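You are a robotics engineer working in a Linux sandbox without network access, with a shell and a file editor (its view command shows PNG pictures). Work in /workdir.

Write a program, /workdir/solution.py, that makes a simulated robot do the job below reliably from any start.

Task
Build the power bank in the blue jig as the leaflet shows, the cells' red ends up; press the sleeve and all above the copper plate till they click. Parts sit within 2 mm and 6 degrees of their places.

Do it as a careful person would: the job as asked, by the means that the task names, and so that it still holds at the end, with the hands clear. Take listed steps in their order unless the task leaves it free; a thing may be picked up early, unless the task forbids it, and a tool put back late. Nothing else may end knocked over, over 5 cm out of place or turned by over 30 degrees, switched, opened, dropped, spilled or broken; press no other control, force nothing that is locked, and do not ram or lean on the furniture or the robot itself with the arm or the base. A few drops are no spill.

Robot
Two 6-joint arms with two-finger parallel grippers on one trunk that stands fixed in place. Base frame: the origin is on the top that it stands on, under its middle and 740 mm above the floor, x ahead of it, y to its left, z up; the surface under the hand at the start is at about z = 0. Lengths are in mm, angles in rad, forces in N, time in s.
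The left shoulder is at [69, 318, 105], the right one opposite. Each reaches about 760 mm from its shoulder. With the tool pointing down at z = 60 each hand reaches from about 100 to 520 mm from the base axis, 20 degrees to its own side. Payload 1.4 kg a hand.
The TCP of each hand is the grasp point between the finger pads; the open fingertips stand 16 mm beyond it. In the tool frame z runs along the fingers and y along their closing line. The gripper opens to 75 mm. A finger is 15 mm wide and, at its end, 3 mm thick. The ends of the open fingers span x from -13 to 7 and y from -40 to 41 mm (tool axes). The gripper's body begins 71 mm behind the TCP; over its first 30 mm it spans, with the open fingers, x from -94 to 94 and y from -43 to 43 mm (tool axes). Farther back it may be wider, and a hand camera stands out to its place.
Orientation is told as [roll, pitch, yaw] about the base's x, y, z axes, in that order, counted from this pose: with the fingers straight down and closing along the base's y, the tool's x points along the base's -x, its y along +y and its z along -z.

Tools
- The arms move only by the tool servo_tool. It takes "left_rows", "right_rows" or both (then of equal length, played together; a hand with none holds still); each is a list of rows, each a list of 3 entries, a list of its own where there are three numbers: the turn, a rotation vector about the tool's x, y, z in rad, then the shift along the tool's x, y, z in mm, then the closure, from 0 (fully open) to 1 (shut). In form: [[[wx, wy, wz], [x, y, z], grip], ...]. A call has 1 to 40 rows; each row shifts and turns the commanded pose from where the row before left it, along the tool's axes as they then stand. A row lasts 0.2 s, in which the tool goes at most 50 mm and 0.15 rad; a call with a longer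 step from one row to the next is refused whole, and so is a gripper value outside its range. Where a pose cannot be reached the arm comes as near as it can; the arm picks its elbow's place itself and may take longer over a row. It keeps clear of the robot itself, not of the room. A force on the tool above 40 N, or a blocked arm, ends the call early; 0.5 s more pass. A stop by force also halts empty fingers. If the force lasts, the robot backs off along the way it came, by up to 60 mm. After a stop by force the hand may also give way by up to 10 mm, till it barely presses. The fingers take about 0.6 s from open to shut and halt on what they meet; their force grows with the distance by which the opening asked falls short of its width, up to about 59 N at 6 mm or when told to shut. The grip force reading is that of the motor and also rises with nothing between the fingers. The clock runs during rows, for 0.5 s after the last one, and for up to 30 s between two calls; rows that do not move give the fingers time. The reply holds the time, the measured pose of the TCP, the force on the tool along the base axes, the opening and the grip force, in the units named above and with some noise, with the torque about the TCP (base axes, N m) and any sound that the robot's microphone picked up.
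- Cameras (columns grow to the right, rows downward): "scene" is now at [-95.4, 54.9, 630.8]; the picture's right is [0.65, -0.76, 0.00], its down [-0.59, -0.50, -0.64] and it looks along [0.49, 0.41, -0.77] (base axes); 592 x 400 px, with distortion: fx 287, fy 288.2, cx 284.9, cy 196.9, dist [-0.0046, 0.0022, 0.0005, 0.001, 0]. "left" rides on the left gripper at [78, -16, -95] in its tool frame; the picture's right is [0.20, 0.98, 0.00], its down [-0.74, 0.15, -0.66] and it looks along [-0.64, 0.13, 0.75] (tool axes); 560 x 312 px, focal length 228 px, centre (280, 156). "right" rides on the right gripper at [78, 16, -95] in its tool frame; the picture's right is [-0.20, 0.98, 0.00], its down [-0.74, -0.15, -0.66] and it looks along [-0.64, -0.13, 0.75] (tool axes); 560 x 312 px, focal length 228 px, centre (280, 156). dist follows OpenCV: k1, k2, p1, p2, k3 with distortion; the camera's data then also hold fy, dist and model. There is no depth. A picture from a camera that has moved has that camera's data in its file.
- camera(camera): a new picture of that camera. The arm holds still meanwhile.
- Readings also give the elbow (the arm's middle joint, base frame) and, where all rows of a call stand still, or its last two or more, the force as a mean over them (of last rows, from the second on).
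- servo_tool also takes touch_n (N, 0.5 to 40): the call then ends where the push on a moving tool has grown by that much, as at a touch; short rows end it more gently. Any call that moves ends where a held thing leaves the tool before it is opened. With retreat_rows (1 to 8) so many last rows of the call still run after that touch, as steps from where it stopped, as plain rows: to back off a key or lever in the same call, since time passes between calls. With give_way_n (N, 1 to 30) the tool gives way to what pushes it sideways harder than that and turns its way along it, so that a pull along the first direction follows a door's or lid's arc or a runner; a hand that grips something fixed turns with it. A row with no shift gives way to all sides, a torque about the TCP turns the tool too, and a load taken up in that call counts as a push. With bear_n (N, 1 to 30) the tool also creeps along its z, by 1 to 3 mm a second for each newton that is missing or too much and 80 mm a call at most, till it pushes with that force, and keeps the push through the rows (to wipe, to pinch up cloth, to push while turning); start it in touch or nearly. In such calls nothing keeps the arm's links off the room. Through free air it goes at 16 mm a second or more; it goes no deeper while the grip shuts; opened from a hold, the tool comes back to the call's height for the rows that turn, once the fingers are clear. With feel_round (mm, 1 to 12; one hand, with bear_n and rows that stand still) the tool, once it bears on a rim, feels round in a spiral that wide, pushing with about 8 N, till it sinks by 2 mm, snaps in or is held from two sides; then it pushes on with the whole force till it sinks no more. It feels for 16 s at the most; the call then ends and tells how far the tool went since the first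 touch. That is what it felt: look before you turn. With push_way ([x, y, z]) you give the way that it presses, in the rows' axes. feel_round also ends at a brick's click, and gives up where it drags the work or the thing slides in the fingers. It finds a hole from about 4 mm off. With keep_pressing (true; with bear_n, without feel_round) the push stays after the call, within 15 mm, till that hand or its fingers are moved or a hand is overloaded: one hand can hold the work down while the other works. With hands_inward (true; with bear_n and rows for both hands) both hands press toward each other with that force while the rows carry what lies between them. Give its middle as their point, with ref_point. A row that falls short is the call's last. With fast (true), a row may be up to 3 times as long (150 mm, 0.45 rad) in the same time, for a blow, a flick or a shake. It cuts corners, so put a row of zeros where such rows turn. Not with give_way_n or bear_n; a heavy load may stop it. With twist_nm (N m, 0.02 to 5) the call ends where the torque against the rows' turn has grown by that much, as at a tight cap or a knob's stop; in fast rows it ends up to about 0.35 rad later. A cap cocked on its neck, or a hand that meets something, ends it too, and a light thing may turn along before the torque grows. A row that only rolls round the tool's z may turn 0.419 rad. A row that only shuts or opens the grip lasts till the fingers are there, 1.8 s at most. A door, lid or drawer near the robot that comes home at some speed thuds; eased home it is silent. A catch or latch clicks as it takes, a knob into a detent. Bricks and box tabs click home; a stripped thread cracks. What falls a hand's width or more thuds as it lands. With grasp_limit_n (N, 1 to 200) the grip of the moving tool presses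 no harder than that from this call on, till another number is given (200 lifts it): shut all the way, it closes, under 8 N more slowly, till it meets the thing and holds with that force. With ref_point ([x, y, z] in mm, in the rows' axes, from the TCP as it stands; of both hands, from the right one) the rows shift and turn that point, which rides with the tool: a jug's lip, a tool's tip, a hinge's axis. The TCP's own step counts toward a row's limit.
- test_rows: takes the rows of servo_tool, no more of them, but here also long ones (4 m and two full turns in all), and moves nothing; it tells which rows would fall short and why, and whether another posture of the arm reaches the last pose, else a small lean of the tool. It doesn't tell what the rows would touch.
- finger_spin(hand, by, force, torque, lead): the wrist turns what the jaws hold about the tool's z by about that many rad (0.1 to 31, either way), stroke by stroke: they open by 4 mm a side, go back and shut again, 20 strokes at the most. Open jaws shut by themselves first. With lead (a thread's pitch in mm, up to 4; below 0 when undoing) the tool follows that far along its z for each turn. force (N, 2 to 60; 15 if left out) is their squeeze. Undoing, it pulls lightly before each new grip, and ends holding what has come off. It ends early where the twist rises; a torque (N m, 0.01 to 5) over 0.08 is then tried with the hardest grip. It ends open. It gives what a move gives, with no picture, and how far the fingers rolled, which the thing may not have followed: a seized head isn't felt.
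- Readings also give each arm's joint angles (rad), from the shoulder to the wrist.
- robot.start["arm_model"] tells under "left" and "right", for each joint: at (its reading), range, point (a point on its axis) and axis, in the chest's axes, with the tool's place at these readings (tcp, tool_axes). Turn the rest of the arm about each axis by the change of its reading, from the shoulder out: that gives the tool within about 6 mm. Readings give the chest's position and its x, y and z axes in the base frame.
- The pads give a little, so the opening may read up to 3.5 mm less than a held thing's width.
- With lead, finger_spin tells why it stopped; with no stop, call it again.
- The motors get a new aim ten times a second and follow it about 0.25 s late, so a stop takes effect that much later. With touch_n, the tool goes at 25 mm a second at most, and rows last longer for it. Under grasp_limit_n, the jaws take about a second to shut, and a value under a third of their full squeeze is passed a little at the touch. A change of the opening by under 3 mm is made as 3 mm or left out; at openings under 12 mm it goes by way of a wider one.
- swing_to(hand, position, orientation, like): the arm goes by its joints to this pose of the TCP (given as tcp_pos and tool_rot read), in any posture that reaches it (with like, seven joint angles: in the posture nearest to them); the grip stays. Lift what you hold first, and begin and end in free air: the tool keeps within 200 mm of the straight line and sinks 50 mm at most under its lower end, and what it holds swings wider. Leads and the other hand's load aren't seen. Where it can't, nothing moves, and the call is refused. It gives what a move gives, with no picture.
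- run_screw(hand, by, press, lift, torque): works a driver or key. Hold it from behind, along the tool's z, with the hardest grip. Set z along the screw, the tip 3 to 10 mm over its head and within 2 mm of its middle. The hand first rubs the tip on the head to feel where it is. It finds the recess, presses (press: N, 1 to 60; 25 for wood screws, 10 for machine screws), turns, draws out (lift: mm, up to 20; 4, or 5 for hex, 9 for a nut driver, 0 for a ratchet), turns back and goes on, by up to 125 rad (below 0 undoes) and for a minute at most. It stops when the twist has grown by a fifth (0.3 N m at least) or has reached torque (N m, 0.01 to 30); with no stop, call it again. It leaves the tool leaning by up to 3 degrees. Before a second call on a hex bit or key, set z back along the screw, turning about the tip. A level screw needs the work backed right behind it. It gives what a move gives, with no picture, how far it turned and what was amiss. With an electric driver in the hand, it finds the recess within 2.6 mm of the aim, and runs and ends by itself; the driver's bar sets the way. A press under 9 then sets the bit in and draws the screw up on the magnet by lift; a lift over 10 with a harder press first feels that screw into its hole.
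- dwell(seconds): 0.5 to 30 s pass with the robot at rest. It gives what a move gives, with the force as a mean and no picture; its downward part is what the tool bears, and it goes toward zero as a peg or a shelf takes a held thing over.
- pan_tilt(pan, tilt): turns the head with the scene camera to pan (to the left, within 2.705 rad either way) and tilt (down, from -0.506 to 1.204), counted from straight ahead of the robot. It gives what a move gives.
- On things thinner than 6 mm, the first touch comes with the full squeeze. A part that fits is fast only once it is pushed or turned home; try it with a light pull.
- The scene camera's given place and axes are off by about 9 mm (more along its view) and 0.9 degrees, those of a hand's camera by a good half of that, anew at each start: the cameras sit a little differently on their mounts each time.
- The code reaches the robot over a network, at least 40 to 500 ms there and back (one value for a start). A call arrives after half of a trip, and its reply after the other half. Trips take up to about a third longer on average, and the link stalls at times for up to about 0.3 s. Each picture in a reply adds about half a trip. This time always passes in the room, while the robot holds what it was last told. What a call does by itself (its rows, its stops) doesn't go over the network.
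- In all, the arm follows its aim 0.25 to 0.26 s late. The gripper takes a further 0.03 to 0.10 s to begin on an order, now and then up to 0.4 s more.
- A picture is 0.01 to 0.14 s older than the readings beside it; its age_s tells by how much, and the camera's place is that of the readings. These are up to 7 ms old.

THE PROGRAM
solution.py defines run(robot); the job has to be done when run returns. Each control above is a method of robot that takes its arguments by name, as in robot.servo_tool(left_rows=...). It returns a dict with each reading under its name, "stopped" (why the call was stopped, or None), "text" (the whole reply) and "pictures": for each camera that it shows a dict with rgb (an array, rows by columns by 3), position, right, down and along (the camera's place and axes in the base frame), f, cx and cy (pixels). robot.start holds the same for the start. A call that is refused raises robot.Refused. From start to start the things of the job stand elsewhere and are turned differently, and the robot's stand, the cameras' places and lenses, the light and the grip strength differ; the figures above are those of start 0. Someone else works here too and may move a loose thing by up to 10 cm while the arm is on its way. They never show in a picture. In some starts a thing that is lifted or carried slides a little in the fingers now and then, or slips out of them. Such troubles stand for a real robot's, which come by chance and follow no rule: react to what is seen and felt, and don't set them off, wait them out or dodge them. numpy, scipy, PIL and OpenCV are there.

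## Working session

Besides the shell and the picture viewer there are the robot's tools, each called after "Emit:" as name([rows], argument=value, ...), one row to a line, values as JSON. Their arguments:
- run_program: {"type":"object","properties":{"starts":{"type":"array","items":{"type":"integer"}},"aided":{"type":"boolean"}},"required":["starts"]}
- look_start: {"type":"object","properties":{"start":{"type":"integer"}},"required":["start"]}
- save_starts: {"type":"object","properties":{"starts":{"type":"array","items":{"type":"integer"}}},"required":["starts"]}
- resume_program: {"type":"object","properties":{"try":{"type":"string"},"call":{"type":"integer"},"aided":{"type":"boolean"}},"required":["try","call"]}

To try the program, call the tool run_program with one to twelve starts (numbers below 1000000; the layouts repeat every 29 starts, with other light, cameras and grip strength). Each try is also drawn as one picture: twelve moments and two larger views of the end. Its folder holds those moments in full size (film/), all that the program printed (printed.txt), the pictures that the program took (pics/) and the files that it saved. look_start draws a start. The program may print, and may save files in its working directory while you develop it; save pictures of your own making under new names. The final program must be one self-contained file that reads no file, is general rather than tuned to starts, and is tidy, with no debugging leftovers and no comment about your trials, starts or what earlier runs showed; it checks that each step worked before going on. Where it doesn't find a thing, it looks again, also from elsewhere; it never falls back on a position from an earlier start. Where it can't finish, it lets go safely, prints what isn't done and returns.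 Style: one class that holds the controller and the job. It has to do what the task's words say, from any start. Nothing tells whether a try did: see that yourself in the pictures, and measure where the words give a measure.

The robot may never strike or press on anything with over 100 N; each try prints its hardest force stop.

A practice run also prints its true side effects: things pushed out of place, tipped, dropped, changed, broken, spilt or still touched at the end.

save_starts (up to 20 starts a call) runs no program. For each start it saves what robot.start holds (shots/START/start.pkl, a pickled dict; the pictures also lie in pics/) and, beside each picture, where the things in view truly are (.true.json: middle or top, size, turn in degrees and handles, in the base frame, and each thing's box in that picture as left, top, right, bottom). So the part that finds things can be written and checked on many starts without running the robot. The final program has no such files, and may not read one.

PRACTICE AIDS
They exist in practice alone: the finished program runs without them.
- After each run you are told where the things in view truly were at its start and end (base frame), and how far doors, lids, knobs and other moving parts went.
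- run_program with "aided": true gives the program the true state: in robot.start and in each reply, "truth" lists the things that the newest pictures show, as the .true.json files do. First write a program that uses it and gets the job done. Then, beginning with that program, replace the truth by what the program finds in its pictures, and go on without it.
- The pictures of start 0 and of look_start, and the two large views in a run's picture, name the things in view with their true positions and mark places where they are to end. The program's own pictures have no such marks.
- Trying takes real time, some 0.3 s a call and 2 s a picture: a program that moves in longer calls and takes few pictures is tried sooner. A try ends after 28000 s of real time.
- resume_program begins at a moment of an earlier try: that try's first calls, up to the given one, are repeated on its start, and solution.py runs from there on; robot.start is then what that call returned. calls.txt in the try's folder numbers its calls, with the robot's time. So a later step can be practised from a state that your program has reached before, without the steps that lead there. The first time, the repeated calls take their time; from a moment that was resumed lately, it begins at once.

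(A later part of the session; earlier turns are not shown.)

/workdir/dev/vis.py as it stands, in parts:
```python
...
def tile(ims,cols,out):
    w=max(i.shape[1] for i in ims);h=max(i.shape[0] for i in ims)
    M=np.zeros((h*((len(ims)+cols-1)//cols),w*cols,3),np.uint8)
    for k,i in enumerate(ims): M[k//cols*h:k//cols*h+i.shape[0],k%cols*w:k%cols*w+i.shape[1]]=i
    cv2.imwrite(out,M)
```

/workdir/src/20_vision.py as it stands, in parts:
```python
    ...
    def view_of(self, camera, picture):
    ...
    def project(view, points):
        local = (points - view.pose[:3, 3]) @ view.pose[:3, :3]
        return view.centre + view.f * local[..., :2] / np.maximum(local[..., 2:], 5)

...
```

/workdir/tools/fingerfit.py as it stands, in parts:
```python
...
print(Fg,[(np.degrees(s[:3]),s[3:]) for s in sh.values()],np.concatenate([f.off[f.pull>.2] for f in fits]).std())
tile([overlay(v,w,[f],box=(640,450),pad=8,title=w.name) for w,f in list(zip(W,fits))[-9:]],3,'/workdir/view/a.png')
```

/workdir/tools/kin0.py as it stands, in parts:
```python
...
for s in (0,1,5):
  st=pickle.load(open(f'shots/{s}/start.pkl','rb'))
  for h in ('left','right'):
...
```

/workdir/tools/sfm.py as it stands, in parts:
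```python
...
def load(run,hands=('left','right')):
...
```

```bash
cd /workdir; cat src/20_vision.py; cat dev/vis.py; cat dev/base0.py
```

```text
    # ------------------------------------------------------------------ models

    @staticmethod
    def rim_of(layer):
        """The corners of a layer's outline, counter-clockwise."""
        radius = min(layer.corner, layer.length / 2, layer.width / 2)
        half = np.array([layer.length, layer.width]) / 2 - radius
        steps = int(np.clip(radius * 2, 4, 12)) if radius else 0
        points = []
        for quarter, signs in enumerate(((1, 1), (-1, 1), (-1, -1), (1, -1))):
            angles = (quarter + np.linspace(0, 1, steps + 1)) * np.pi / 2
            points += list(half * signs + radius * np.c_[np.cos(angles), np.sin(angles)])
        points = np.array(points) + (layer.x, layer.y)
        return points[norm(points - np.roll(points, 1, 0)) > 1e-6]

    def model_of(self, layers):
        """A shape's height map, for sight lines and clearances, and samples of its edges."""
        half = np.max([[abs(k.x) + k.length / 2, abs(k.y) + k.width / 2] for k in layers], 0) + 1
        heights = np.full(np.ceil(half[::-1] * 2 * GRID).astype(int), -1.0, np.float32)
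        rims, posts = [], []
        for index, layer in enumerate(layers):
            points = self.rim_of(layer)
            if layer.kind != "mark":
                level = layer.high if layer.kind == "solid" else layer.low or -1
                cv2.fillPoly(heights, [np.int32(((points + half) * GRID - 0.5) * 16)], level, shift=4)
            sides = np.roll(points, -1, 0) - points
            normals = unit(sides[:, ::-1] * (1, -1)) * (-1 if layer.kind == "hole" else 1)
            along = np.r_[0, np.cumsum(norm(sides))]
            count = int(max(12, along[-1] / SPACING))
            marks = (np.arange(count) + 0.5) * along[-1] / count
            side = np.searchsorted(along, marks) - 1
            places = points[side] + unit(sides[side]) * (marks - along[side])[:, None]
            outline = layer.kind != "hole" and (index == 0 or layer.colour != layers[0].colour)
            tags = [layer.low, layer.high, list(COLOURS).index(layer.colour), outline, index]
            rims.append(np.c_[places, normals[side], np.tile(tags, (count, 1))])
            if layer.kind == "solid" and layer.high - layer.low > 3:
                posts.append(np.c_[points, normals, np.tile(tags, (len(points), 1)),
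                                   np.roll(normals, 1, 0)])
        top = max(k.high for k in layers)
        return Record(half=half, top=top, heights=heights, inner=cv2.erode(heights, np.ones((4, 4))),
                      rims=np.vstack(rims), posts=np.vstack(posts or [np.zeros((0, 11))]),
                      radius=norm(half - 1))

    @staticmethod
    def height_at(model, heights, points):
        cells = ((points[..., :2] + model.half) * GRID).astype(int)
        return heights[np.clip(cells[..., 1], 0, heights.shape[0] - 1),
                       np.clip(cells[..., 0], 0, heights.shape[1] - 1)]

    def hides(self, name, place, eye, points):
        """Which of the points the shape hides from the eye."""
        model, back = self.models[name], inverse(place)
        start = carry(back, points)
        ray = unit(carry(back, eye) - start) + 1e-9
        limits = (np.array([np.r_[-model.half, 0], np.r_[model.half, model.top]])[:, None] - start) / ray
        near = np.maximum(limits.min(0).max(1), 1.0)
        far = np.minimum(limits.max(0).min(1), norm(eye - points))
        hidden = far > near
        if hidden.any():
            near, far = near[hidden, None], far[hidden, None]
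            steps = near + (far - near) * np.linspace(0, 1, int((far - near).max() / 1.2) + 2)
            path = start[hidden, None] + steps[..., None] * ray[hidden, None]
            below = path[..., 2] < self.height_at(model, model.inner, path) - 0.2
            hidden[hidden] = (below & (path[..., 2] > 0.2)).any(1)
        return hidden

    @staticmethod
    def finger_corners(opening):
        """The corners of both fingers' sections: front inner, front outer, back outer, back inner."""
        corners = FINGER[:, [[1, 3, 0], [1, 4, 0], [2, 4, 0], [2, 3, 0]]] + Y * opening / 2
        return np.array([corners, corners * (1, -1, 1)])

    def finger_edges(self, opening):
        """Edge rows of the open fingers' outline, in the tool frame."""
        rows = []
        for corners in self.finger_corners(opening):
            line = corners[[2, 1, 0, 0, 0, 1, 2], [1, 1, 1, 0, 3, 3, 3]]
            for first, second, count in zip(line, line[1:], (10, 14, 3, 6, 14, 8)):
                points = first + (np.arange(count)[:, None] + 0.5) / count * (second - first)
                tags = np.r_[unit(second - first), corners[1].mean(0) - (first + second) / 2,
                             list(COLOURS).index("finger"), 1, 0]
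                rows.append(np.c_[points, np.tile(tags, (count, 1))])
        return np.vstack(rows)

    def edges_of(self, name, place, view):
        """Rows of point, tangent, way into the shape, colour, outline flag, layer for its edges."""
        rows = self.finger_edges(view.opening) if name == "fingers" else self.own_edges(name, place, view)
        rows[:, :9] = (rows[:, :9].reshape(-1, 3) @ place[:3, :3].T).reshape(-1, 9)
        rows[:, :3] += place[:3, 3]
        return rows

    def own_edges(self, name, place, view):
        model, eye = self.models[name], carry(inverse(place), view.pose[:3, 3])
        scale = view.f / norm(eye - Z * model.top / 2)
        rims = model.rims[::int(max(1, 2.2 / (SPACING * scale)))]
        normal = np.c_[rims[:, 2:4], np.zeros(len(rims))]
        tangent, tags = np.cross(Z, normal), rims[:, 6:9]
        low, high = np.c_[rims[:, :2], rims[:, 4]], np.c_[rims[:, :2], rims[:, 5]]
        facing = (unit(eye - high) * normal).sum(1)
        wall = facing * (rims[:, 5] - rims[:, 4]) * scale
        above, under = eye[2] > rims[:, 5], (eye[2] < 0) & (rims[:, 4] == 0)
        upper = np.c_[high, tangent, np.where(above[:, None], -normal, -Z), tags]
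        upper[(wall > 0) & above, 10] = 0
        lower = np.c_[low, tangent, np.where(wall[:, None] > 0, Z, -normal), tags]
        lower[(wall > 0) & under, 10] = 0
        rows = [upper[np.where(above, (wall <= 0) | (wall > 2.2), wall > 0)], lower[(wall > 0) | under]]
        posts = model.posts
        sight = unit(eye[:2] - posts[:, :2])
        after, before = (sight * posts[:, 2:4]).sum(1), (sight * posts[:, 9:11]).sum(1)
        for post in posts[after * before < 0]:
            count = int(max(2, (post[5] - post[4]) * min(1 / SPACING, scale / 2.5)))
            inward = np.r_[-post[2:4] - post[9:11], 0]
            inward -= unit(np.r_[eye[:2] - post[:2], 0]) * (inward[:2] @ unit(eye[:2] - post[:2]))
            levels = post[4] + (post[5] - post[4]) * (np.arange(count) + 0.5) / count
            rows.append(np.c_[np.tile(post[:2], (count, 1)), levels,
                              np.tile(np.r_[Z, inward, post[6:9]], (count, 1))])
        return np.vstack(rows)

    # ------------------------------------------------------------------ pictures

    def view_of(self, camera, picture):
        rgb, f = np.asarray(picture["rgb"]), picture["f"]
        centre = np.array([picture["cx"], picture["cy"]]) - 0.5
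        if "dist" in picture:
            lens = np.array([[f, 0, centre[0]], [0, picture["fy"], centre[1]], [0, 0, 1]])
            even = np.array([[f, 0, centre[0]], [0, f, centre[1]], [0, 0, 1]])
            rgb = cv2.undistort(rgb, lens, np.array(picture["dist"], float), None, even)
        image = cv2.GaussianBlur(rgb.astype(np.float32), (0, 0), 0.5)
        logs = np.log(cv2.GaussianBlur(image, (0, 0), 0.5) + 10)
        tones = np.dstack([logs[..., 0] - logs[..., 1], logs[..., 2] - logs[..., 1], logs.mean(2)])
        sample = tones[::3, ::3].reshape(-1, 3)
        casts = self.casts.setdefault(camera, [])
        wood = np.array([0.16, -0.29, 4.75])
        for _ in range(4):
            near = sample[(norm(sample[:, :2] - wood[:2]) < 0.11) & (sample[:, 2] > 3.9)]
            wood = np.median(near, 0) if len(near) > 300 else wood
        casts.append(wood)
        tones -= np.r_[np.median(casts, 0)[:2] - (0.16, -0.29), np.percentile(sample[:, 2], 65)]
        left, _, right = np.linalg.svd(np.c_[picture["right"], picture["down"], picture["along"]])
        told = pose(picture["position"], left @ right)
        return Record(camera=camera, image=image, tones=tones, f=f, centre=centre, told=told,
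                      pose=told, free=np.ones(rgb.shape[:2], np.uint8), maps={})

    def mask_fingers(self, view):
        view.free[:] = 1
        rail = np.array(list(itertools.product((-60, 12), (-66, 66), (-60, -70))))
        pieces = [corners[k:k + 2].reshape(-1, 3) for corners in self.finger_corners(view.opening)
                  for k in range(len(FINGER) - 2)]
        for piece in pieces + [rail]:
            cv2.fillConvexPoly(view.free, cv2.convexHull(np.int32(
                np.rint(self.project(view, carry(view.tool, piece))))), 0)
        view.free = cv2.erode(view.free, np.ones((7, 7)))

    @staticmethod
    def project(view, points):
        local = (points - view.pose[:3, 3]) @ view.pose[:3, :3]
        return view.centre + view.f * local[..., :2] / np.maximum(local[..., 2:], 5)

    @staticmethod
    def unproject(view, pixel, height):
        ray = view.pose[:3, :3] @ np.r_[(np.asarray(pixel) - view.centre) / view.f, 1]
        return view.pose[:3, 3] + ray * (height - view.pose[2, 3]) / min(ray[2], -0.02)

    @staticmethod
    def lookup(image, pixels, *first):
        cells = np.rint(pixels).astype(int)
        return image[(*first, np.clip(cells[..., 1], 0, image.shape[len(first)] - 1),
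                      np.clip(cells[..., 0], 0, image.shape[len(first) + 1] - 1))]

    @staticmethod
    def likeness(tones, colour):
        """How well tones match a colour (a name or an array of indices), from 0 to 1."""
        ranges = np.array(COLOURS[colour]) if isinstance(colour, str) else COLOUR_TABLE[colour]
        outside = np.maximum(ranges[..., 0] - tones, tones - ranges[..., 1]) / (0.08, 0.08, 0.25)
        return np.clip(1 - outside.max(-1), 0, 1)

    def colour_map(self, view, colour):
        if colour not in view.maps:
            view.maps[colour] = np.float32(self.likeness(view.tones, colour))
        return view.maps[colour]

    @staticmethod
    def edge_maps(view):
        """Edge strength in eight directions, widened by a pixel."""
        if "edges" not in view.maps:
            across, down = (cv2.Sobel(view.image, -1, *order) / 8 for order in ((1, 0), (0, 1)))
            light, maps = view.image.mean(2) + 30, []
            for angle in np.arange(8) * np.pi / 8:
                normal = norm(across * np.cos(angle) + down * np.sin(angle))
                tangent = norm(down * np.cos(angle) - across * np.sin(angle))
                strength = np.float32(np.maximum(normal - tangent, 0) / light) ** 2
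                strength = cv2.dilate(strength / (strength + EDGE ** 2), np.ones((3, 3)))
                maps.append(cv2.GaussianBlur(strength, (0, 0), 0.7))
            view.maps["edges"] = np.array(maps)
        return view.maps["edges"]

    def seen_edges(self, view, parts, place, others=()):
        """The edge samples of a rigid group that the view shows, with their pixels and normals."""
        placed = [(name, place @ offset) for name, offset in parts]
        rows = np.vstack([self.edges_of(name, where, view) for name, where in placed])
        total = len(rows)
        for name, where in placed + list(others):
            if name in self.models:
                rows = rows[~self.hides(name, where, view.pose[:3, 3], rows[:, :3])]
                total = len(rows) if any(where is own for _, own in placed) else total
        pixels = self.project(view, rows[:, :3])
        along = self.project(view, rows[:, :3] + 0.1 * rows[:, 3:6]) - pixels
        normals = unit(along[:, ::-1] * (1, -1))
        inward = ((self.project(view, rows[:, :3] + 0.1 * rows[:, 6:9]) - pixels) * normals).sum(1)
        normals[inward > 0] *= -1
        shown = ((pixels > 2) & (pixels < np.array(view.free.shape[::-1]) - 3)).all(1)
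        shown &= self.lookup(view.free, pixels) > 0
        return Record(rows=rows[shown], pixels=pixels[shown], normals=normals[shown],
                      share=shown.sum() / max(total, 1))

    def edge_offers(self, view, seen, reach):
        """Offsets along each sample's normal at which the picture has an edge, and their merit."""
        steps = np.arange(-reach - 2, reach + 2.1, 0.5)
        path = np.float32(seen.pixels[:, None] + steps[:, None] * seen.normals[:, None])
        tangent = np.float32(seen.normals[:, None, ::-1] * (1, -1))
        profile = sum(cv2.remap(view.image, path + shift * tangent, None, cv2.INTER_LINEAR,
                                borderMode=cv2.BORDER_REPLICATE) for shift in (-1, 0, 1)) / 3
        slope = norm(profile[:, 2:] - profile[:, :-2])
        before, peak, after = slope[:, 2:-4], slope[:, 3:-3], slope[:, 4:-2]
        offsets = steps[4:-4] + 0.25 * (before - after) / np.minimum(before - 2 * peak + after, -1e-6)
        strength = (peak / (profile[:, 4:-4].mean(2) + 30)) ** 2
        tones = cv2.remap(view.tones, path, None, cv2.INTER_LINEAR, borderMode=cv2.BORDER_REPLICATE)
        like = self.likeness(tones, seen.rows[:, 9].astype(int)[:, None])
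        inside = np.maximum(like[:, :-8], like[:, 1:-7])
        merit = strength / (strength + EDGE ** 2) * (0.1 + 0.9 * inside)
        merit *= np.where(seen.rows[:, 10:11] > 0, 1 - 0.6 * like[:, 8:], 0.7)
        return offsets, merit * ((peak > before) & (peak >= after))

    @staticmethod
    def slopes(view, seen, origin):
        """How far each sample moves along its normal, in pixels, for a twist about the origin."""
        local = (seen.rows[:, :3] - view.pose[:3, 3]) @ view.pose[:3, :3]
        push = np.c_[seen.normals, -(seen.normals * local[:, :2]).sum(1) / local[:, 2]]
        push = (push * view.f / local[:, 2:]) @ view.pose[:3, :3].T
        return np.c_[np.cross(seen.rows[:, :3] - origin, push), push]

    def fit(self, view, parts, start, doubt, others=(), first=None, widths=(2.0, 1.0, 0.6)):
        """Fits a rigid group's edges to the view, from a pose with the covariance `doubt`."""
        place = start if first is None else first
        prior = np.linalg.inv(doubt)
        found = Record(pose=place, doubt=doubt, weight=np.zeros((6, 6)), score=0.0, share=0.0, count=0)
        for width in widths:
            seen = self.seen_edges(view, parts, place, others)
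            if len(seen.rows) < 6:
                return found
            offsets, merit = self.edge_offers(view, seen, np.ceil(2 * width + 1))
            slopes, shift = self.slopes(view, seen, place[:3, 3]), np.zeros(6)
            noise = 0.35 ** 2 * max(1.0, len(slopes) / 30)
            for _ in range(4):
                pull = merit * np.exp(-0.5 * ((offsets - (slopes @ shift)[:, None]) / width) ** 2)
                best = np.arange(len(pull)), pull.argmax(1)
                weight = slopes.T * pull[best] @ slopes / noise
                shift = np.linalg.solve(weight + prior, slopes.T @ (pull[best] * offsets[best]) / noise
                                        + prior @ gap(place, start))
            place = nudge(place, shift)
        return Record(pose=place, doubt=np.linalg.inv(weight + prior), weight=weight, share=seen.share,
                      score=pull[best].sum() / np.where(seen.rows[:, 10] > 0, 1, 0.7).sum(),
                      count=len(slopes), seen=seen, pull=pull[best], miss=offsets[best] - slopes @ shift)

    def search(self, view, parts, start, reach, swing, others=(), axes=np.eye(3)):
        """The best few poses within `reach` along two axes and `swing` round the third."""
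        step = 2.4 * norm(start[:3, 3] - view.pose[:3, 3]) / view.f
        radius = max(self.models[name].radius for name, _ in parts)
        line = np.arange(-np.ceil(reach / step), np.ceil(reach / step) + 1) * step
        shifts = np.array(list(itertools.product(line, line))) @ axes[:, :2].T
        count = int(np.ceil(swing * radius / (1.5 * step)))
        edges, found = self.edge_maps(view), []
        for angle in np.linspace(-swing, swing, 2 * count + 1):
            place = nudge(start, np.r_[axes[:, 2] * angle, 0, 0, 0])
            seen = self.seen_edges(view, parts, place, others)
            if len(seen.rows) < 6:
                continue
            some = np.unique(np.linspace(0, len(seen.rows) - 1, 130).astype(int))
            rows, normals = seen.rows[some], seen.normals[some]
            pixels = self.project(view, rows[:, :3] + shifts[:, None])
            way = np.rint(np.arctan2(normals[:, 1], normals[:, 0]) * 8 / np.pi).astype(int) % 8
            merit = self.lookup(edges, pixels, way)
            for index in np.unique(rows[:, 9]).astype(int):
                own, like = rows[:, 9] == index, self.colour_map(view, list(COLOURS)[index])
                inside, outside = (self.lookup(like, pixels[:, own] + k * normals[own]) for k in (-2.0, 2.5))
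                merit[:, own] *= (0.1 + 0.9 * inside) * np.where(rows[own, 10] > 0, 1 - 0.6 * outside, 0.7)
            scores = np.where(self.lookup(view.free, pixels) > 0, merit, 0.2).mean(1)
            found += [(scores[k], nudge(place, np.r_[0, 0, 0, shifts[k]])) for k in np.argsort(-scores)[:6]]
        best = []
        for _, place in sorted(found, key=lambda entry: -entry[0]):
            apart = (gap(place, other) * np.r_[[radius] * 3, 1, 1, 1] for other in best)
            if all(norm(twist) > 2.5 * step for twist in apart):
                best.append(place)
                if len(best) == 3:
                    break
        return best

    def locate(self, view, parts, start, doubt, reach, swing, others=()):
        """Searches round a pose and fits the most promising places; gives the best fit."""
        fits = [self.fit(view, parts, start, doubt, others, first)
                for first in self.search(view, parts, start, reach, swing, others) or [start]]
        return max(fits, key=lambda found: found.score * min(1.0, found.count / 15))

import sys,pickle,numpy as np,cv2,glob,os,time
def source(shapes=None):
    S=lambda n:open('/workdir/src/'+n).read()
    return S('00_head.py')+(shapes or S('05_shapes.py'))+'''class V:
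    def __init__(self):
        self.casts={};self.models={n:self.model_of(l) for n,l in SHAPES.items()};self.sightings=[]
        self.arms={h:Record(name=h,errors=ERROR_MEAN.copy(),doubt=np.diag(ERROR_SPREAD**2),mount=None) for h in SIDE}
'''+S('10_arms.py')+S('20_vision.py')
exec(source())
np.set_printoptions(precision=2,suppress=True,linewidth=170)
I4=np.eye(4)
def toolpose(r,h): return pose(r[h+'_tcp_pos'],Rotation.from_euler('xyz',r[h+'_tool_rot']).as_matrix()@DOWN)
def loadviews(v,run,scene=False):
    L=pickle.load(open(f'/workdir/runs/{run}/log.pkl','rb'));last=L[0][2];out=[]
    names=[os.path.basename(n)[:-4] for n in sorted(glob.glob(f'/workdir/runs/{run}/pics/*.png')) if '000_' not in n]
    for n,k,r in L:
        if 'clock' in r: last=r
        if n=='camera':
            for h,p in r['pictures'].items():
                w=v.view_of(h,p);w.name=run[:3]+'/'+names.pop(0)
                if h=='scene':
                    if scene: out.append(w)
                    continue
                arm=v.arms[h]
                if arm.mount is None: arm.mount=inverse(toolpose(last,h))@w.told
                w.joints=v.joints_for(arm,w.told@inverse(arm.mount));w.opening=last[h+'_opening'];v.place_view(w);out.append(w)
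    return out
def overlay(v,view,fits,sc=3,pad=25,box=None,gam=.75,title='',dots=True):
    px=np.vstack([f.seen.pixels for f in fits if f.count] or [np.array([[0,0],[559,311]])])
    lo=np.maximum(px.min(0)-pad,0).astype(int);hi=np.minimum(px.max(0)+pad,view.free.shape[::-1]).astype(int)
    if box: sc=min(box[0]/(hi[0]-lo[0]),box[1]/(hi[1]-lo[1]))
    im=(255*np.clip(view.image[lo[1]:hi[1],lo[0]:hi[0]]/235,0,1)**gam).astype(np.uint8)[...,::-1]
    im=cv2.resize(im,None,fx=sc,fy=sc,interpolation=cv2.INTER_CUBIC)
    for f in fits:
        if not f.count or not dots: continue
        for p,w in zip(f.seen.pixels,f.pull):
            cv2.circle(im,tuple(np.rint(((p-lo+.5)*sc-.5)*16).astype(int)),14,(0,255,0) if w>.25 else (255,0,255),-1,cv2.LINE_AA,4)
    if view.camera!='scene': im=im[::-1,::-1].copy()
    cv2.putText(im,title,(3,12),0,.42,(0,255,255))
    return im
def tile(ims,cols,out):
    w=max(i.shape[1] for i in ims);h=max(i.shape[0] for i in ims)
    M=np.zeros((h*((len(ims)+cols-1)//cols),w*cols,3),np.uint8)
    for k,i in enumerate(ims): M[k//cols*h:k//cols*h+i.shape[0],k%cols*w:k%cols*w+i.shape[1]]=i
    cv2.imwrite(out,M)
import numpy as np, pickle, time, sys, os
from scipy.spatial.transform import Rotation as Rot
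R0=np.diag([-1.,1,-1])
def rot(rpy): return Rot.from_euler('xyz',rpy).as_matrix()@R0
def rpy_of(R): return Rot.from_matrix(R@R0).as_euler('xyz')
def rv(w): return Rot.from_rotvec(w).as_matrix()
def Rz(a): return rv([0,0,a])
def Ry(a): return rv([0,a,0])
def Rx(a): return rv([a,0,0])
SG={'left':-1,'right':1}
LO=np.array([-2.583,-1.535,0.035,-1.535,0.035,-2.059]);HI=np.array([3.019,2.059,3.054,1.535,3.106,2.059])
def fk(h,q):
    s=SG[h]
    R=Rz(s*q[0]);p=np.array([60,-300*s,105.])+R@[20,0,0]
    R=R@Ry(q[1]);p=p+R@[0,0,264]
    R=R@Ry(q[2]);p=p+R@[-60,0,245]
    R=R@Ry(q[3]);p=p+R@[0,0,74]
    R=R@Rx(s*(q[4]-np.pi/2))@Rz(s*q[5])
    return p+R@[44,0,166.35],R
def ik(h,p,R):
    s=SG[h]
    W=np.array(p)-R@[44,0,166.35]-[60,-300*s,105.]
    a=np.arctan2(W[1],W[0]);M=Rz(-a)@R
    th=np.arctan2(M[0,2],M[2,2])%(2*np.pi);b=np.arcsin(-M[1,2]);c=np.arctan2(M[1,0],M[1,1])
    r=np.hypot(W[0],W[1])-20-74*np.sin(th);z=W[2]-74*np.cos(th)
    L1,L2=264,np.hypot(60,245);d=np.hypot(r,z)
    ce=(d*d-L1*L1-L2*L2)/(2*L1*L2)
    if abs(ce)>1: return None
    e=np.arccos(ce);q2=np.arctan2(r,z)-np.arctan2(L2*np.sin(e),L1+L2*ce);q3=e+np.arctan2(60,245)
    return np.array([s*a,q2,q3,th-q2-q3,np.pi/2+s*b,s*c])
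def margin(h,p,R):
    q=ik(h,p,R)
    return -9 if q is None else min((q-LO).min(),(HI-q).min())
def tool(yaw,tilt): return Rz(yaw)@Ry(-tilt)@R0
class Bot:
    def __init__(s,robot):
        s.robot=robot;s.r=robot.start;s.log=[('start',{},robot.start)];s.g={'left':0,'right':0}
        s.out=open('log.txt','w')
    def say(s,*a): print(*a,file=s.out,flush=True)
    def pose(s,h): return np.array(s.r[h+'_tcp_pos']),rot(s.r[h+'_tool_rot'])
    def call(s,name,**kw):
        r=getattr(s.robot,name)(**kw)
        if 'clock' in r: s.r=r
        s.log.append((name,kw,r)); return r
    def save(s): pickle.dump(s.log,open('log.pkl','wb'))
    def go(s,h,p,Rb,g=None,step=30,**kw):
        if g is not None: s.g[h]=g
        p0,Ra=s.pose(h); p=np.array(p,float)
        w=Rot.from_matrix(Ra.T@Rb).as_rotvec()
        n=int(max(1,np.ceil(np.linalg.norm(p-p0)/step),np.ceil(np.linalg.norm(w)/0.1)))
        rows=[];R=Ra
        for i in range(n):
            rows.append([list(w/n),list(R.T@(p-p0)/n),s.g[h]]); R=R@rv(w/n)
        r=s.call('servo_tool',**{h+'_rows':rows},**kw)
        s.say(h,p.round(1),rpy_of(Rb).round(3),'->',r[h+'_tcp_pos'],r[h+'_tool_rot'],r['stopped'],r['clock'],[k for k in r if 'reach' in k])
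        return r
    def rows(s,h,rows,**kw):
        r=s.call('servo_tool',**{h+'_rows':[[list(map(float,w)),list(map(float,d)),s.g[h]] for w,d in rows]},**kw)
        s.say(h,len(rows),np.sum([d for w,d in rows],0),'->',r[h+'_tcp_pos'],r[h+'_tool_rot'],r[h+'_joint angles'],r[h+'_force'],r['stopped'],r['clock'])
        return r
    def cam(s,c): return s.call('camera',camera=c)
CAMP={'left':np.array([78,-16,-95.]),'right':np.array([78,16,-95.])}
CAMR={'left':np.array([[0.20,0.98,0],[-0.74,0.15,-0.66],[-0.64,0.13,0.75]]).T,'right':np.array([[-0.20,0.98,0],[-0.74,-0.15,-0.66],[-0.64,-0.13,0.75]]).T}
def viewpose(h,target,yaw,tilt,dist,v=80,u=280):
    R=tool(yaw,tilt);d=np.array([(u-280)/228,(v-156)/228,1]);d/=np.linalg.norm(d)
    return np.array(target)-R@(CAMP[h]+CAMR[h]@d*dist),R
def heading(h,p): return np.arctan2(p[1]+300*SG[h],p[0]-60)
def jgo(b,h,p,R,g=None):
    """joint-interpolated move"""
    if g is not None: b.g[h]=g
    p0,Ra=b.pose(h);q0=ik(h,p0,Ra);q1=ik(h,p,R)
    n=2
    while True:
        P=[fk(h,q0+(q1-q0)*i/n) for i in range(n+1)]
        rows=[(Rot.from_matrix(A[1].T@B[1]).as_rotvec(),A[1].T@(B[0]-A[0])) for A,B in zip(P,P[1:])]
        if max(np.linalg.norm(w) for w,d in rows)<0.13 and max(np.linalg.norm(d) for w,d in rows)<35: break
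        n+=1
    for k in range(0,n,40): b.rows(h,rows[k:k+40])
def shoot(b,h,target,dyaw,tilt,dist,v=80,zmin=95,tag=''):
    for k in range(60):
        p,R=viewpose(h,target,heading(h,target)+dyaw,tilt,dist+4*k,v)
        if p[2]>=zmin and (p+R@CAMP[h])[2]>zmin+15: break
    if margin(h,p,R)<0.02: b.say('skip',tag,dyaw,tilt);return
    jgo(b,h,p,R);r=b.cam(h);b.say('PIC',tag,r['taken'],dyaw,tilt,dist+4*k)
```

```bash
cd /workdir; ls view pics start0/pics | head -60; ls runs/*/; cat tools/eba0.py | head -60
```

```text
pics:

start0/pics:
000_left.json
000_left.png
000_right.json
000_right.png
000_scene.json
000_scene.png

view:
a.png
b.png
c.png
m0.png
m12.png
m18.png
m24.png
m6.png
med_left.png
med_right.png
runs/002_start1/:
pics

runs/004_start11/:
calls.txt
film
film.png
pics
printed.txt
solution.py

runs/005_start11/:
calls.txt
film
film.png
log.pkl
log.txt
pics
printed.txt
solution.py

runs/006_start11/:
calls.txt
film
film.png
log.pkl
log.txt
pics
printed.txt
solution.py

runs/007_start11/:
calls.txt
film
film.png
log.pkl
log.txt
pics
printed.txt
solution.py

runs/007_start12/:
calls.txt
film
film.png
log.pkl
log.txt
pics
printed.txt
solution.py

runs/007_start16/:
calls.txt
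film
film.png
log.pkl
log.txt
pics
printed.txt
solution.py

runs/008_start11/:
calls.txt
film
film.png
log.pkl
log.txt
pics
printed.txt
solution.py

runs/009_start11/:
D.pkl
calls.txt
film
film.png
log.txt
pics
printed.txt
solution.py

runs/009_start41/:
D.pkl
calls.txt
film
film.png
log.txt
pics
printed.txt
solution.py
exec(open('/workdir/dev/vis.py').read())
v=V();r=np.radians
W=loadviews(v,'006_start11')+loadviews(v,'007_start11')
F,Xp,x=pickle.load(open('/workdir/dev/ba11.pkl','rb'))
T=[('jig',215,10,0,-90),('bottom cap',281,6,0,-91),('top cap',400,25,0,-70),('cell frame',308,293,0,-89),('sleeve',405,154,0,-86),('spring plate',231,-173,16,-92),('copper plate',308,-176,16,-92),('board',386,-180,16,-92),('indicator',141,-121,0,0)]+[('cell',a,b,0,0) for a,b in ((472,250),(318,94),(95,8),(124,70),(209,365),(115,-40),(298,150),(66,61))]
things=[Record(name=n,pose=flat(a,b,z,r(t))) for n,a,b,z,t in T]
for k,h in enumerate(SIDE):
    y=x[18*k:][:18];v.arms[h].errors[:6]=y[:6];v.arms[h].errors[10:]=np.r_[y[6:12]]
v.arms['right'].errors[0]=0
for w in W: w.free=(255-cv2.imread(f'/workdir/dev/mask_{w.camera}.png',0))//255
for rnd,(reach,sw) in enumerate(((30,.3),(10,.1),(5,.05))):
    v.sightings=[];S=[]
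    for w in W:
        v.place_view(w)
        for t in things:
            c=carry(t.pose,Z*5);d=norm(c-w.pose[:3,3]);px=v.project(w,c)
            if d>(260 if rnd==0 else 330) or not(0<px[0]<560 and 0<px[1]<312) or (c-w.pose[:3,3])@w.pose[:3,2]<40 or (rnd==0 and t.name in('cell','indicator')): continue
            oth=[(o.name,o.pose) for o in things if o is not t]
            if v.seen_edges(w,[(t.name,I4)],t.pose,oth).share<.6: continue
            f=v.locate(w,[(t.name,I4)],t.pose,spread(2 if rnd==0 else .5,10,reach,5 if rnd==0 else 2),reach,0 if t.name in('cell','indicator') else sw,oth)
            if f.score>.35:
                v.note(w,t,f);S.append((w.name,t.name,f.score))
    v.calibrate(5)
    print(len(S),np.percentile([s.misfit for s in v.sightings],[25,50,75,90]))
    for a in v.arms.values(): print(np.degrees(a.errors[:13]),a.errors[13:],'\n   sd',np.degrees(np.diag(a.doubt)[:13]**.5),np.diag(a.doubt)[13:]**.5)
for t in things: print(t.name,t.pose[:3,3],np.degrees(yaw_of(t.pose)).round(1),[(s[0],round(s[2],2),round(q.misfit)) for s,q in zip(S,v.sightings) if q.thing is t and q.misfit>25],sum(q.thing is t for q in v.sightings))
pickle.dump((['006_start11','007_start11'],{h:a.errors for h,a in v.arms.items()},things,[(s[0],[q.thing is t for t in things].index(True)) for s,q in zip(S,v.sightings) if q.misfit<60]),open('/workdir/dev/eba11.pkl','wb'))
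```

View /workdir/start0/pics/000_scene.png

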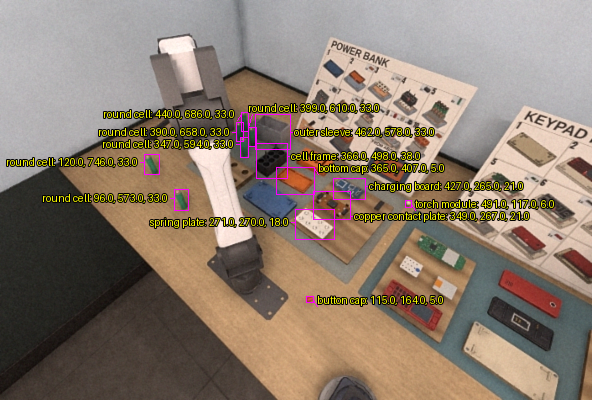

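```bash
cd /workdir; cat > tools/orthoshots.py <<'E'
exec(open('/workdir/dev/vis.py').read())
ims=[]
for s in map(int,sys.argv[1:]):
    v=V();st=pickle.load(open(f'shots/{s}/start.pkl','rb'));w=v.view_of('scene',st['pictures']['scene'])
    xs=np.arange(700,-150,-3.);ys=np.arange(1000,-700,-3.)
    P=np.dstack([*np.meshgrid(xs,ys,indexing='ij'),np.zeros((len(xs),len(ys)))])
    px=np.float32(v.project(w,P));im=cv2.remap(w.image,px,None,cv2.INTER_LINEAR).astype(np.uint8)[...,::-1].copy()
    for x in range(0,700,100): cv2.line(im,(0,int((700-x)/3)),(8 if x!=500 else 600,int((700-x)/3)),(0,255,255),1)
    for y in range(-600,1000,200): cv2.line(im,(int((1000-y)/3),0),(int((1000-y)/3),10 if y!=600 else 300),(0,255,255),1)
    cv2.putText(im,str(s),(5,275),0,.6,(0,255,255));ims.append(im)
tile(ims,3,'view/a.png')
E
python tools/orthoshots.py 0 1 2 3 4 5 6 7 8 9 10 11 12 13 14
```

```text
(no output)
```

View /workdir/view/a.png

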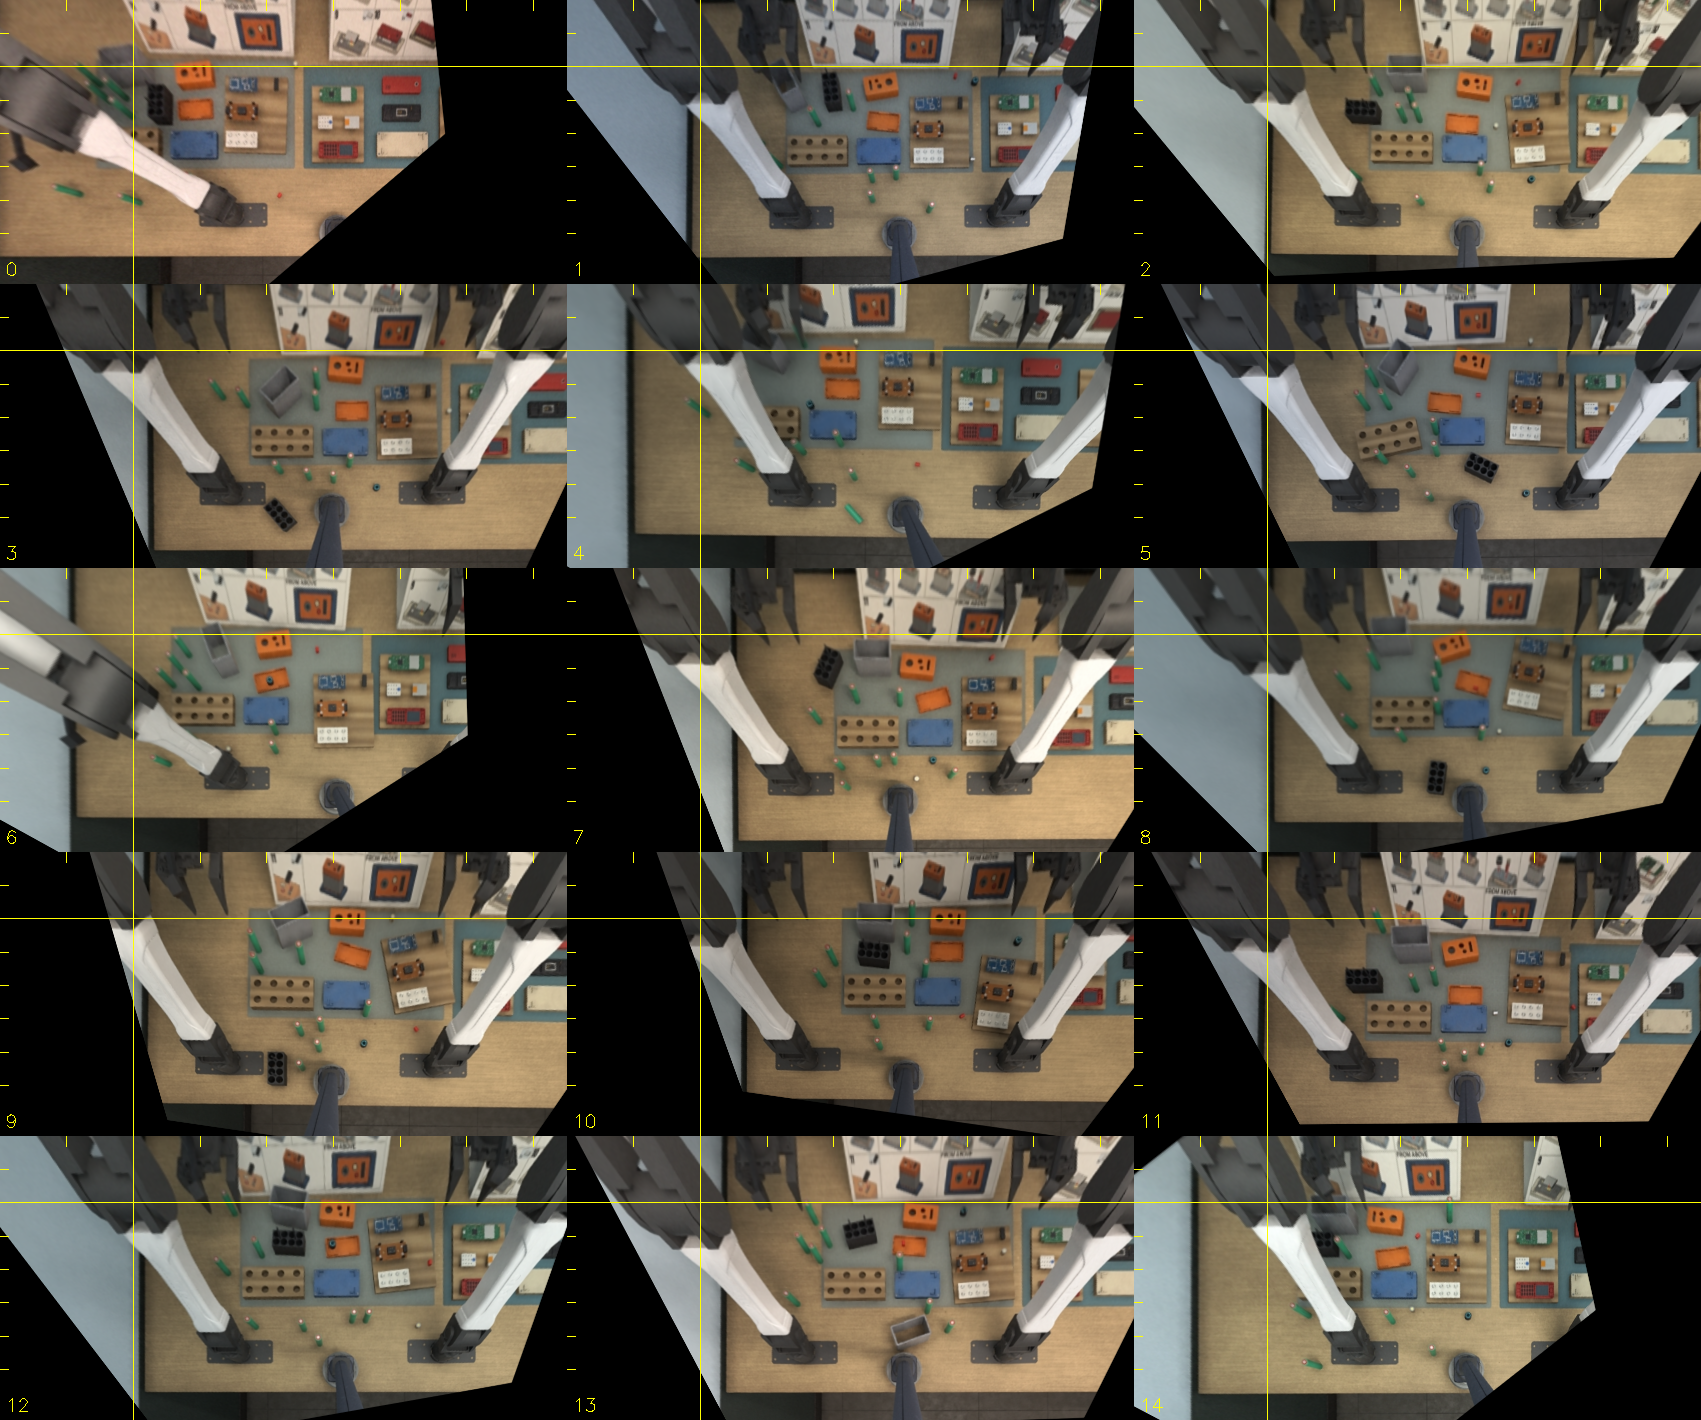

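```bash
cd /workdir; python tools/orthoshots.py 15 16 17 18 19 20 21 22 23 24 25 26 27 28
```

```text
(no output)
```

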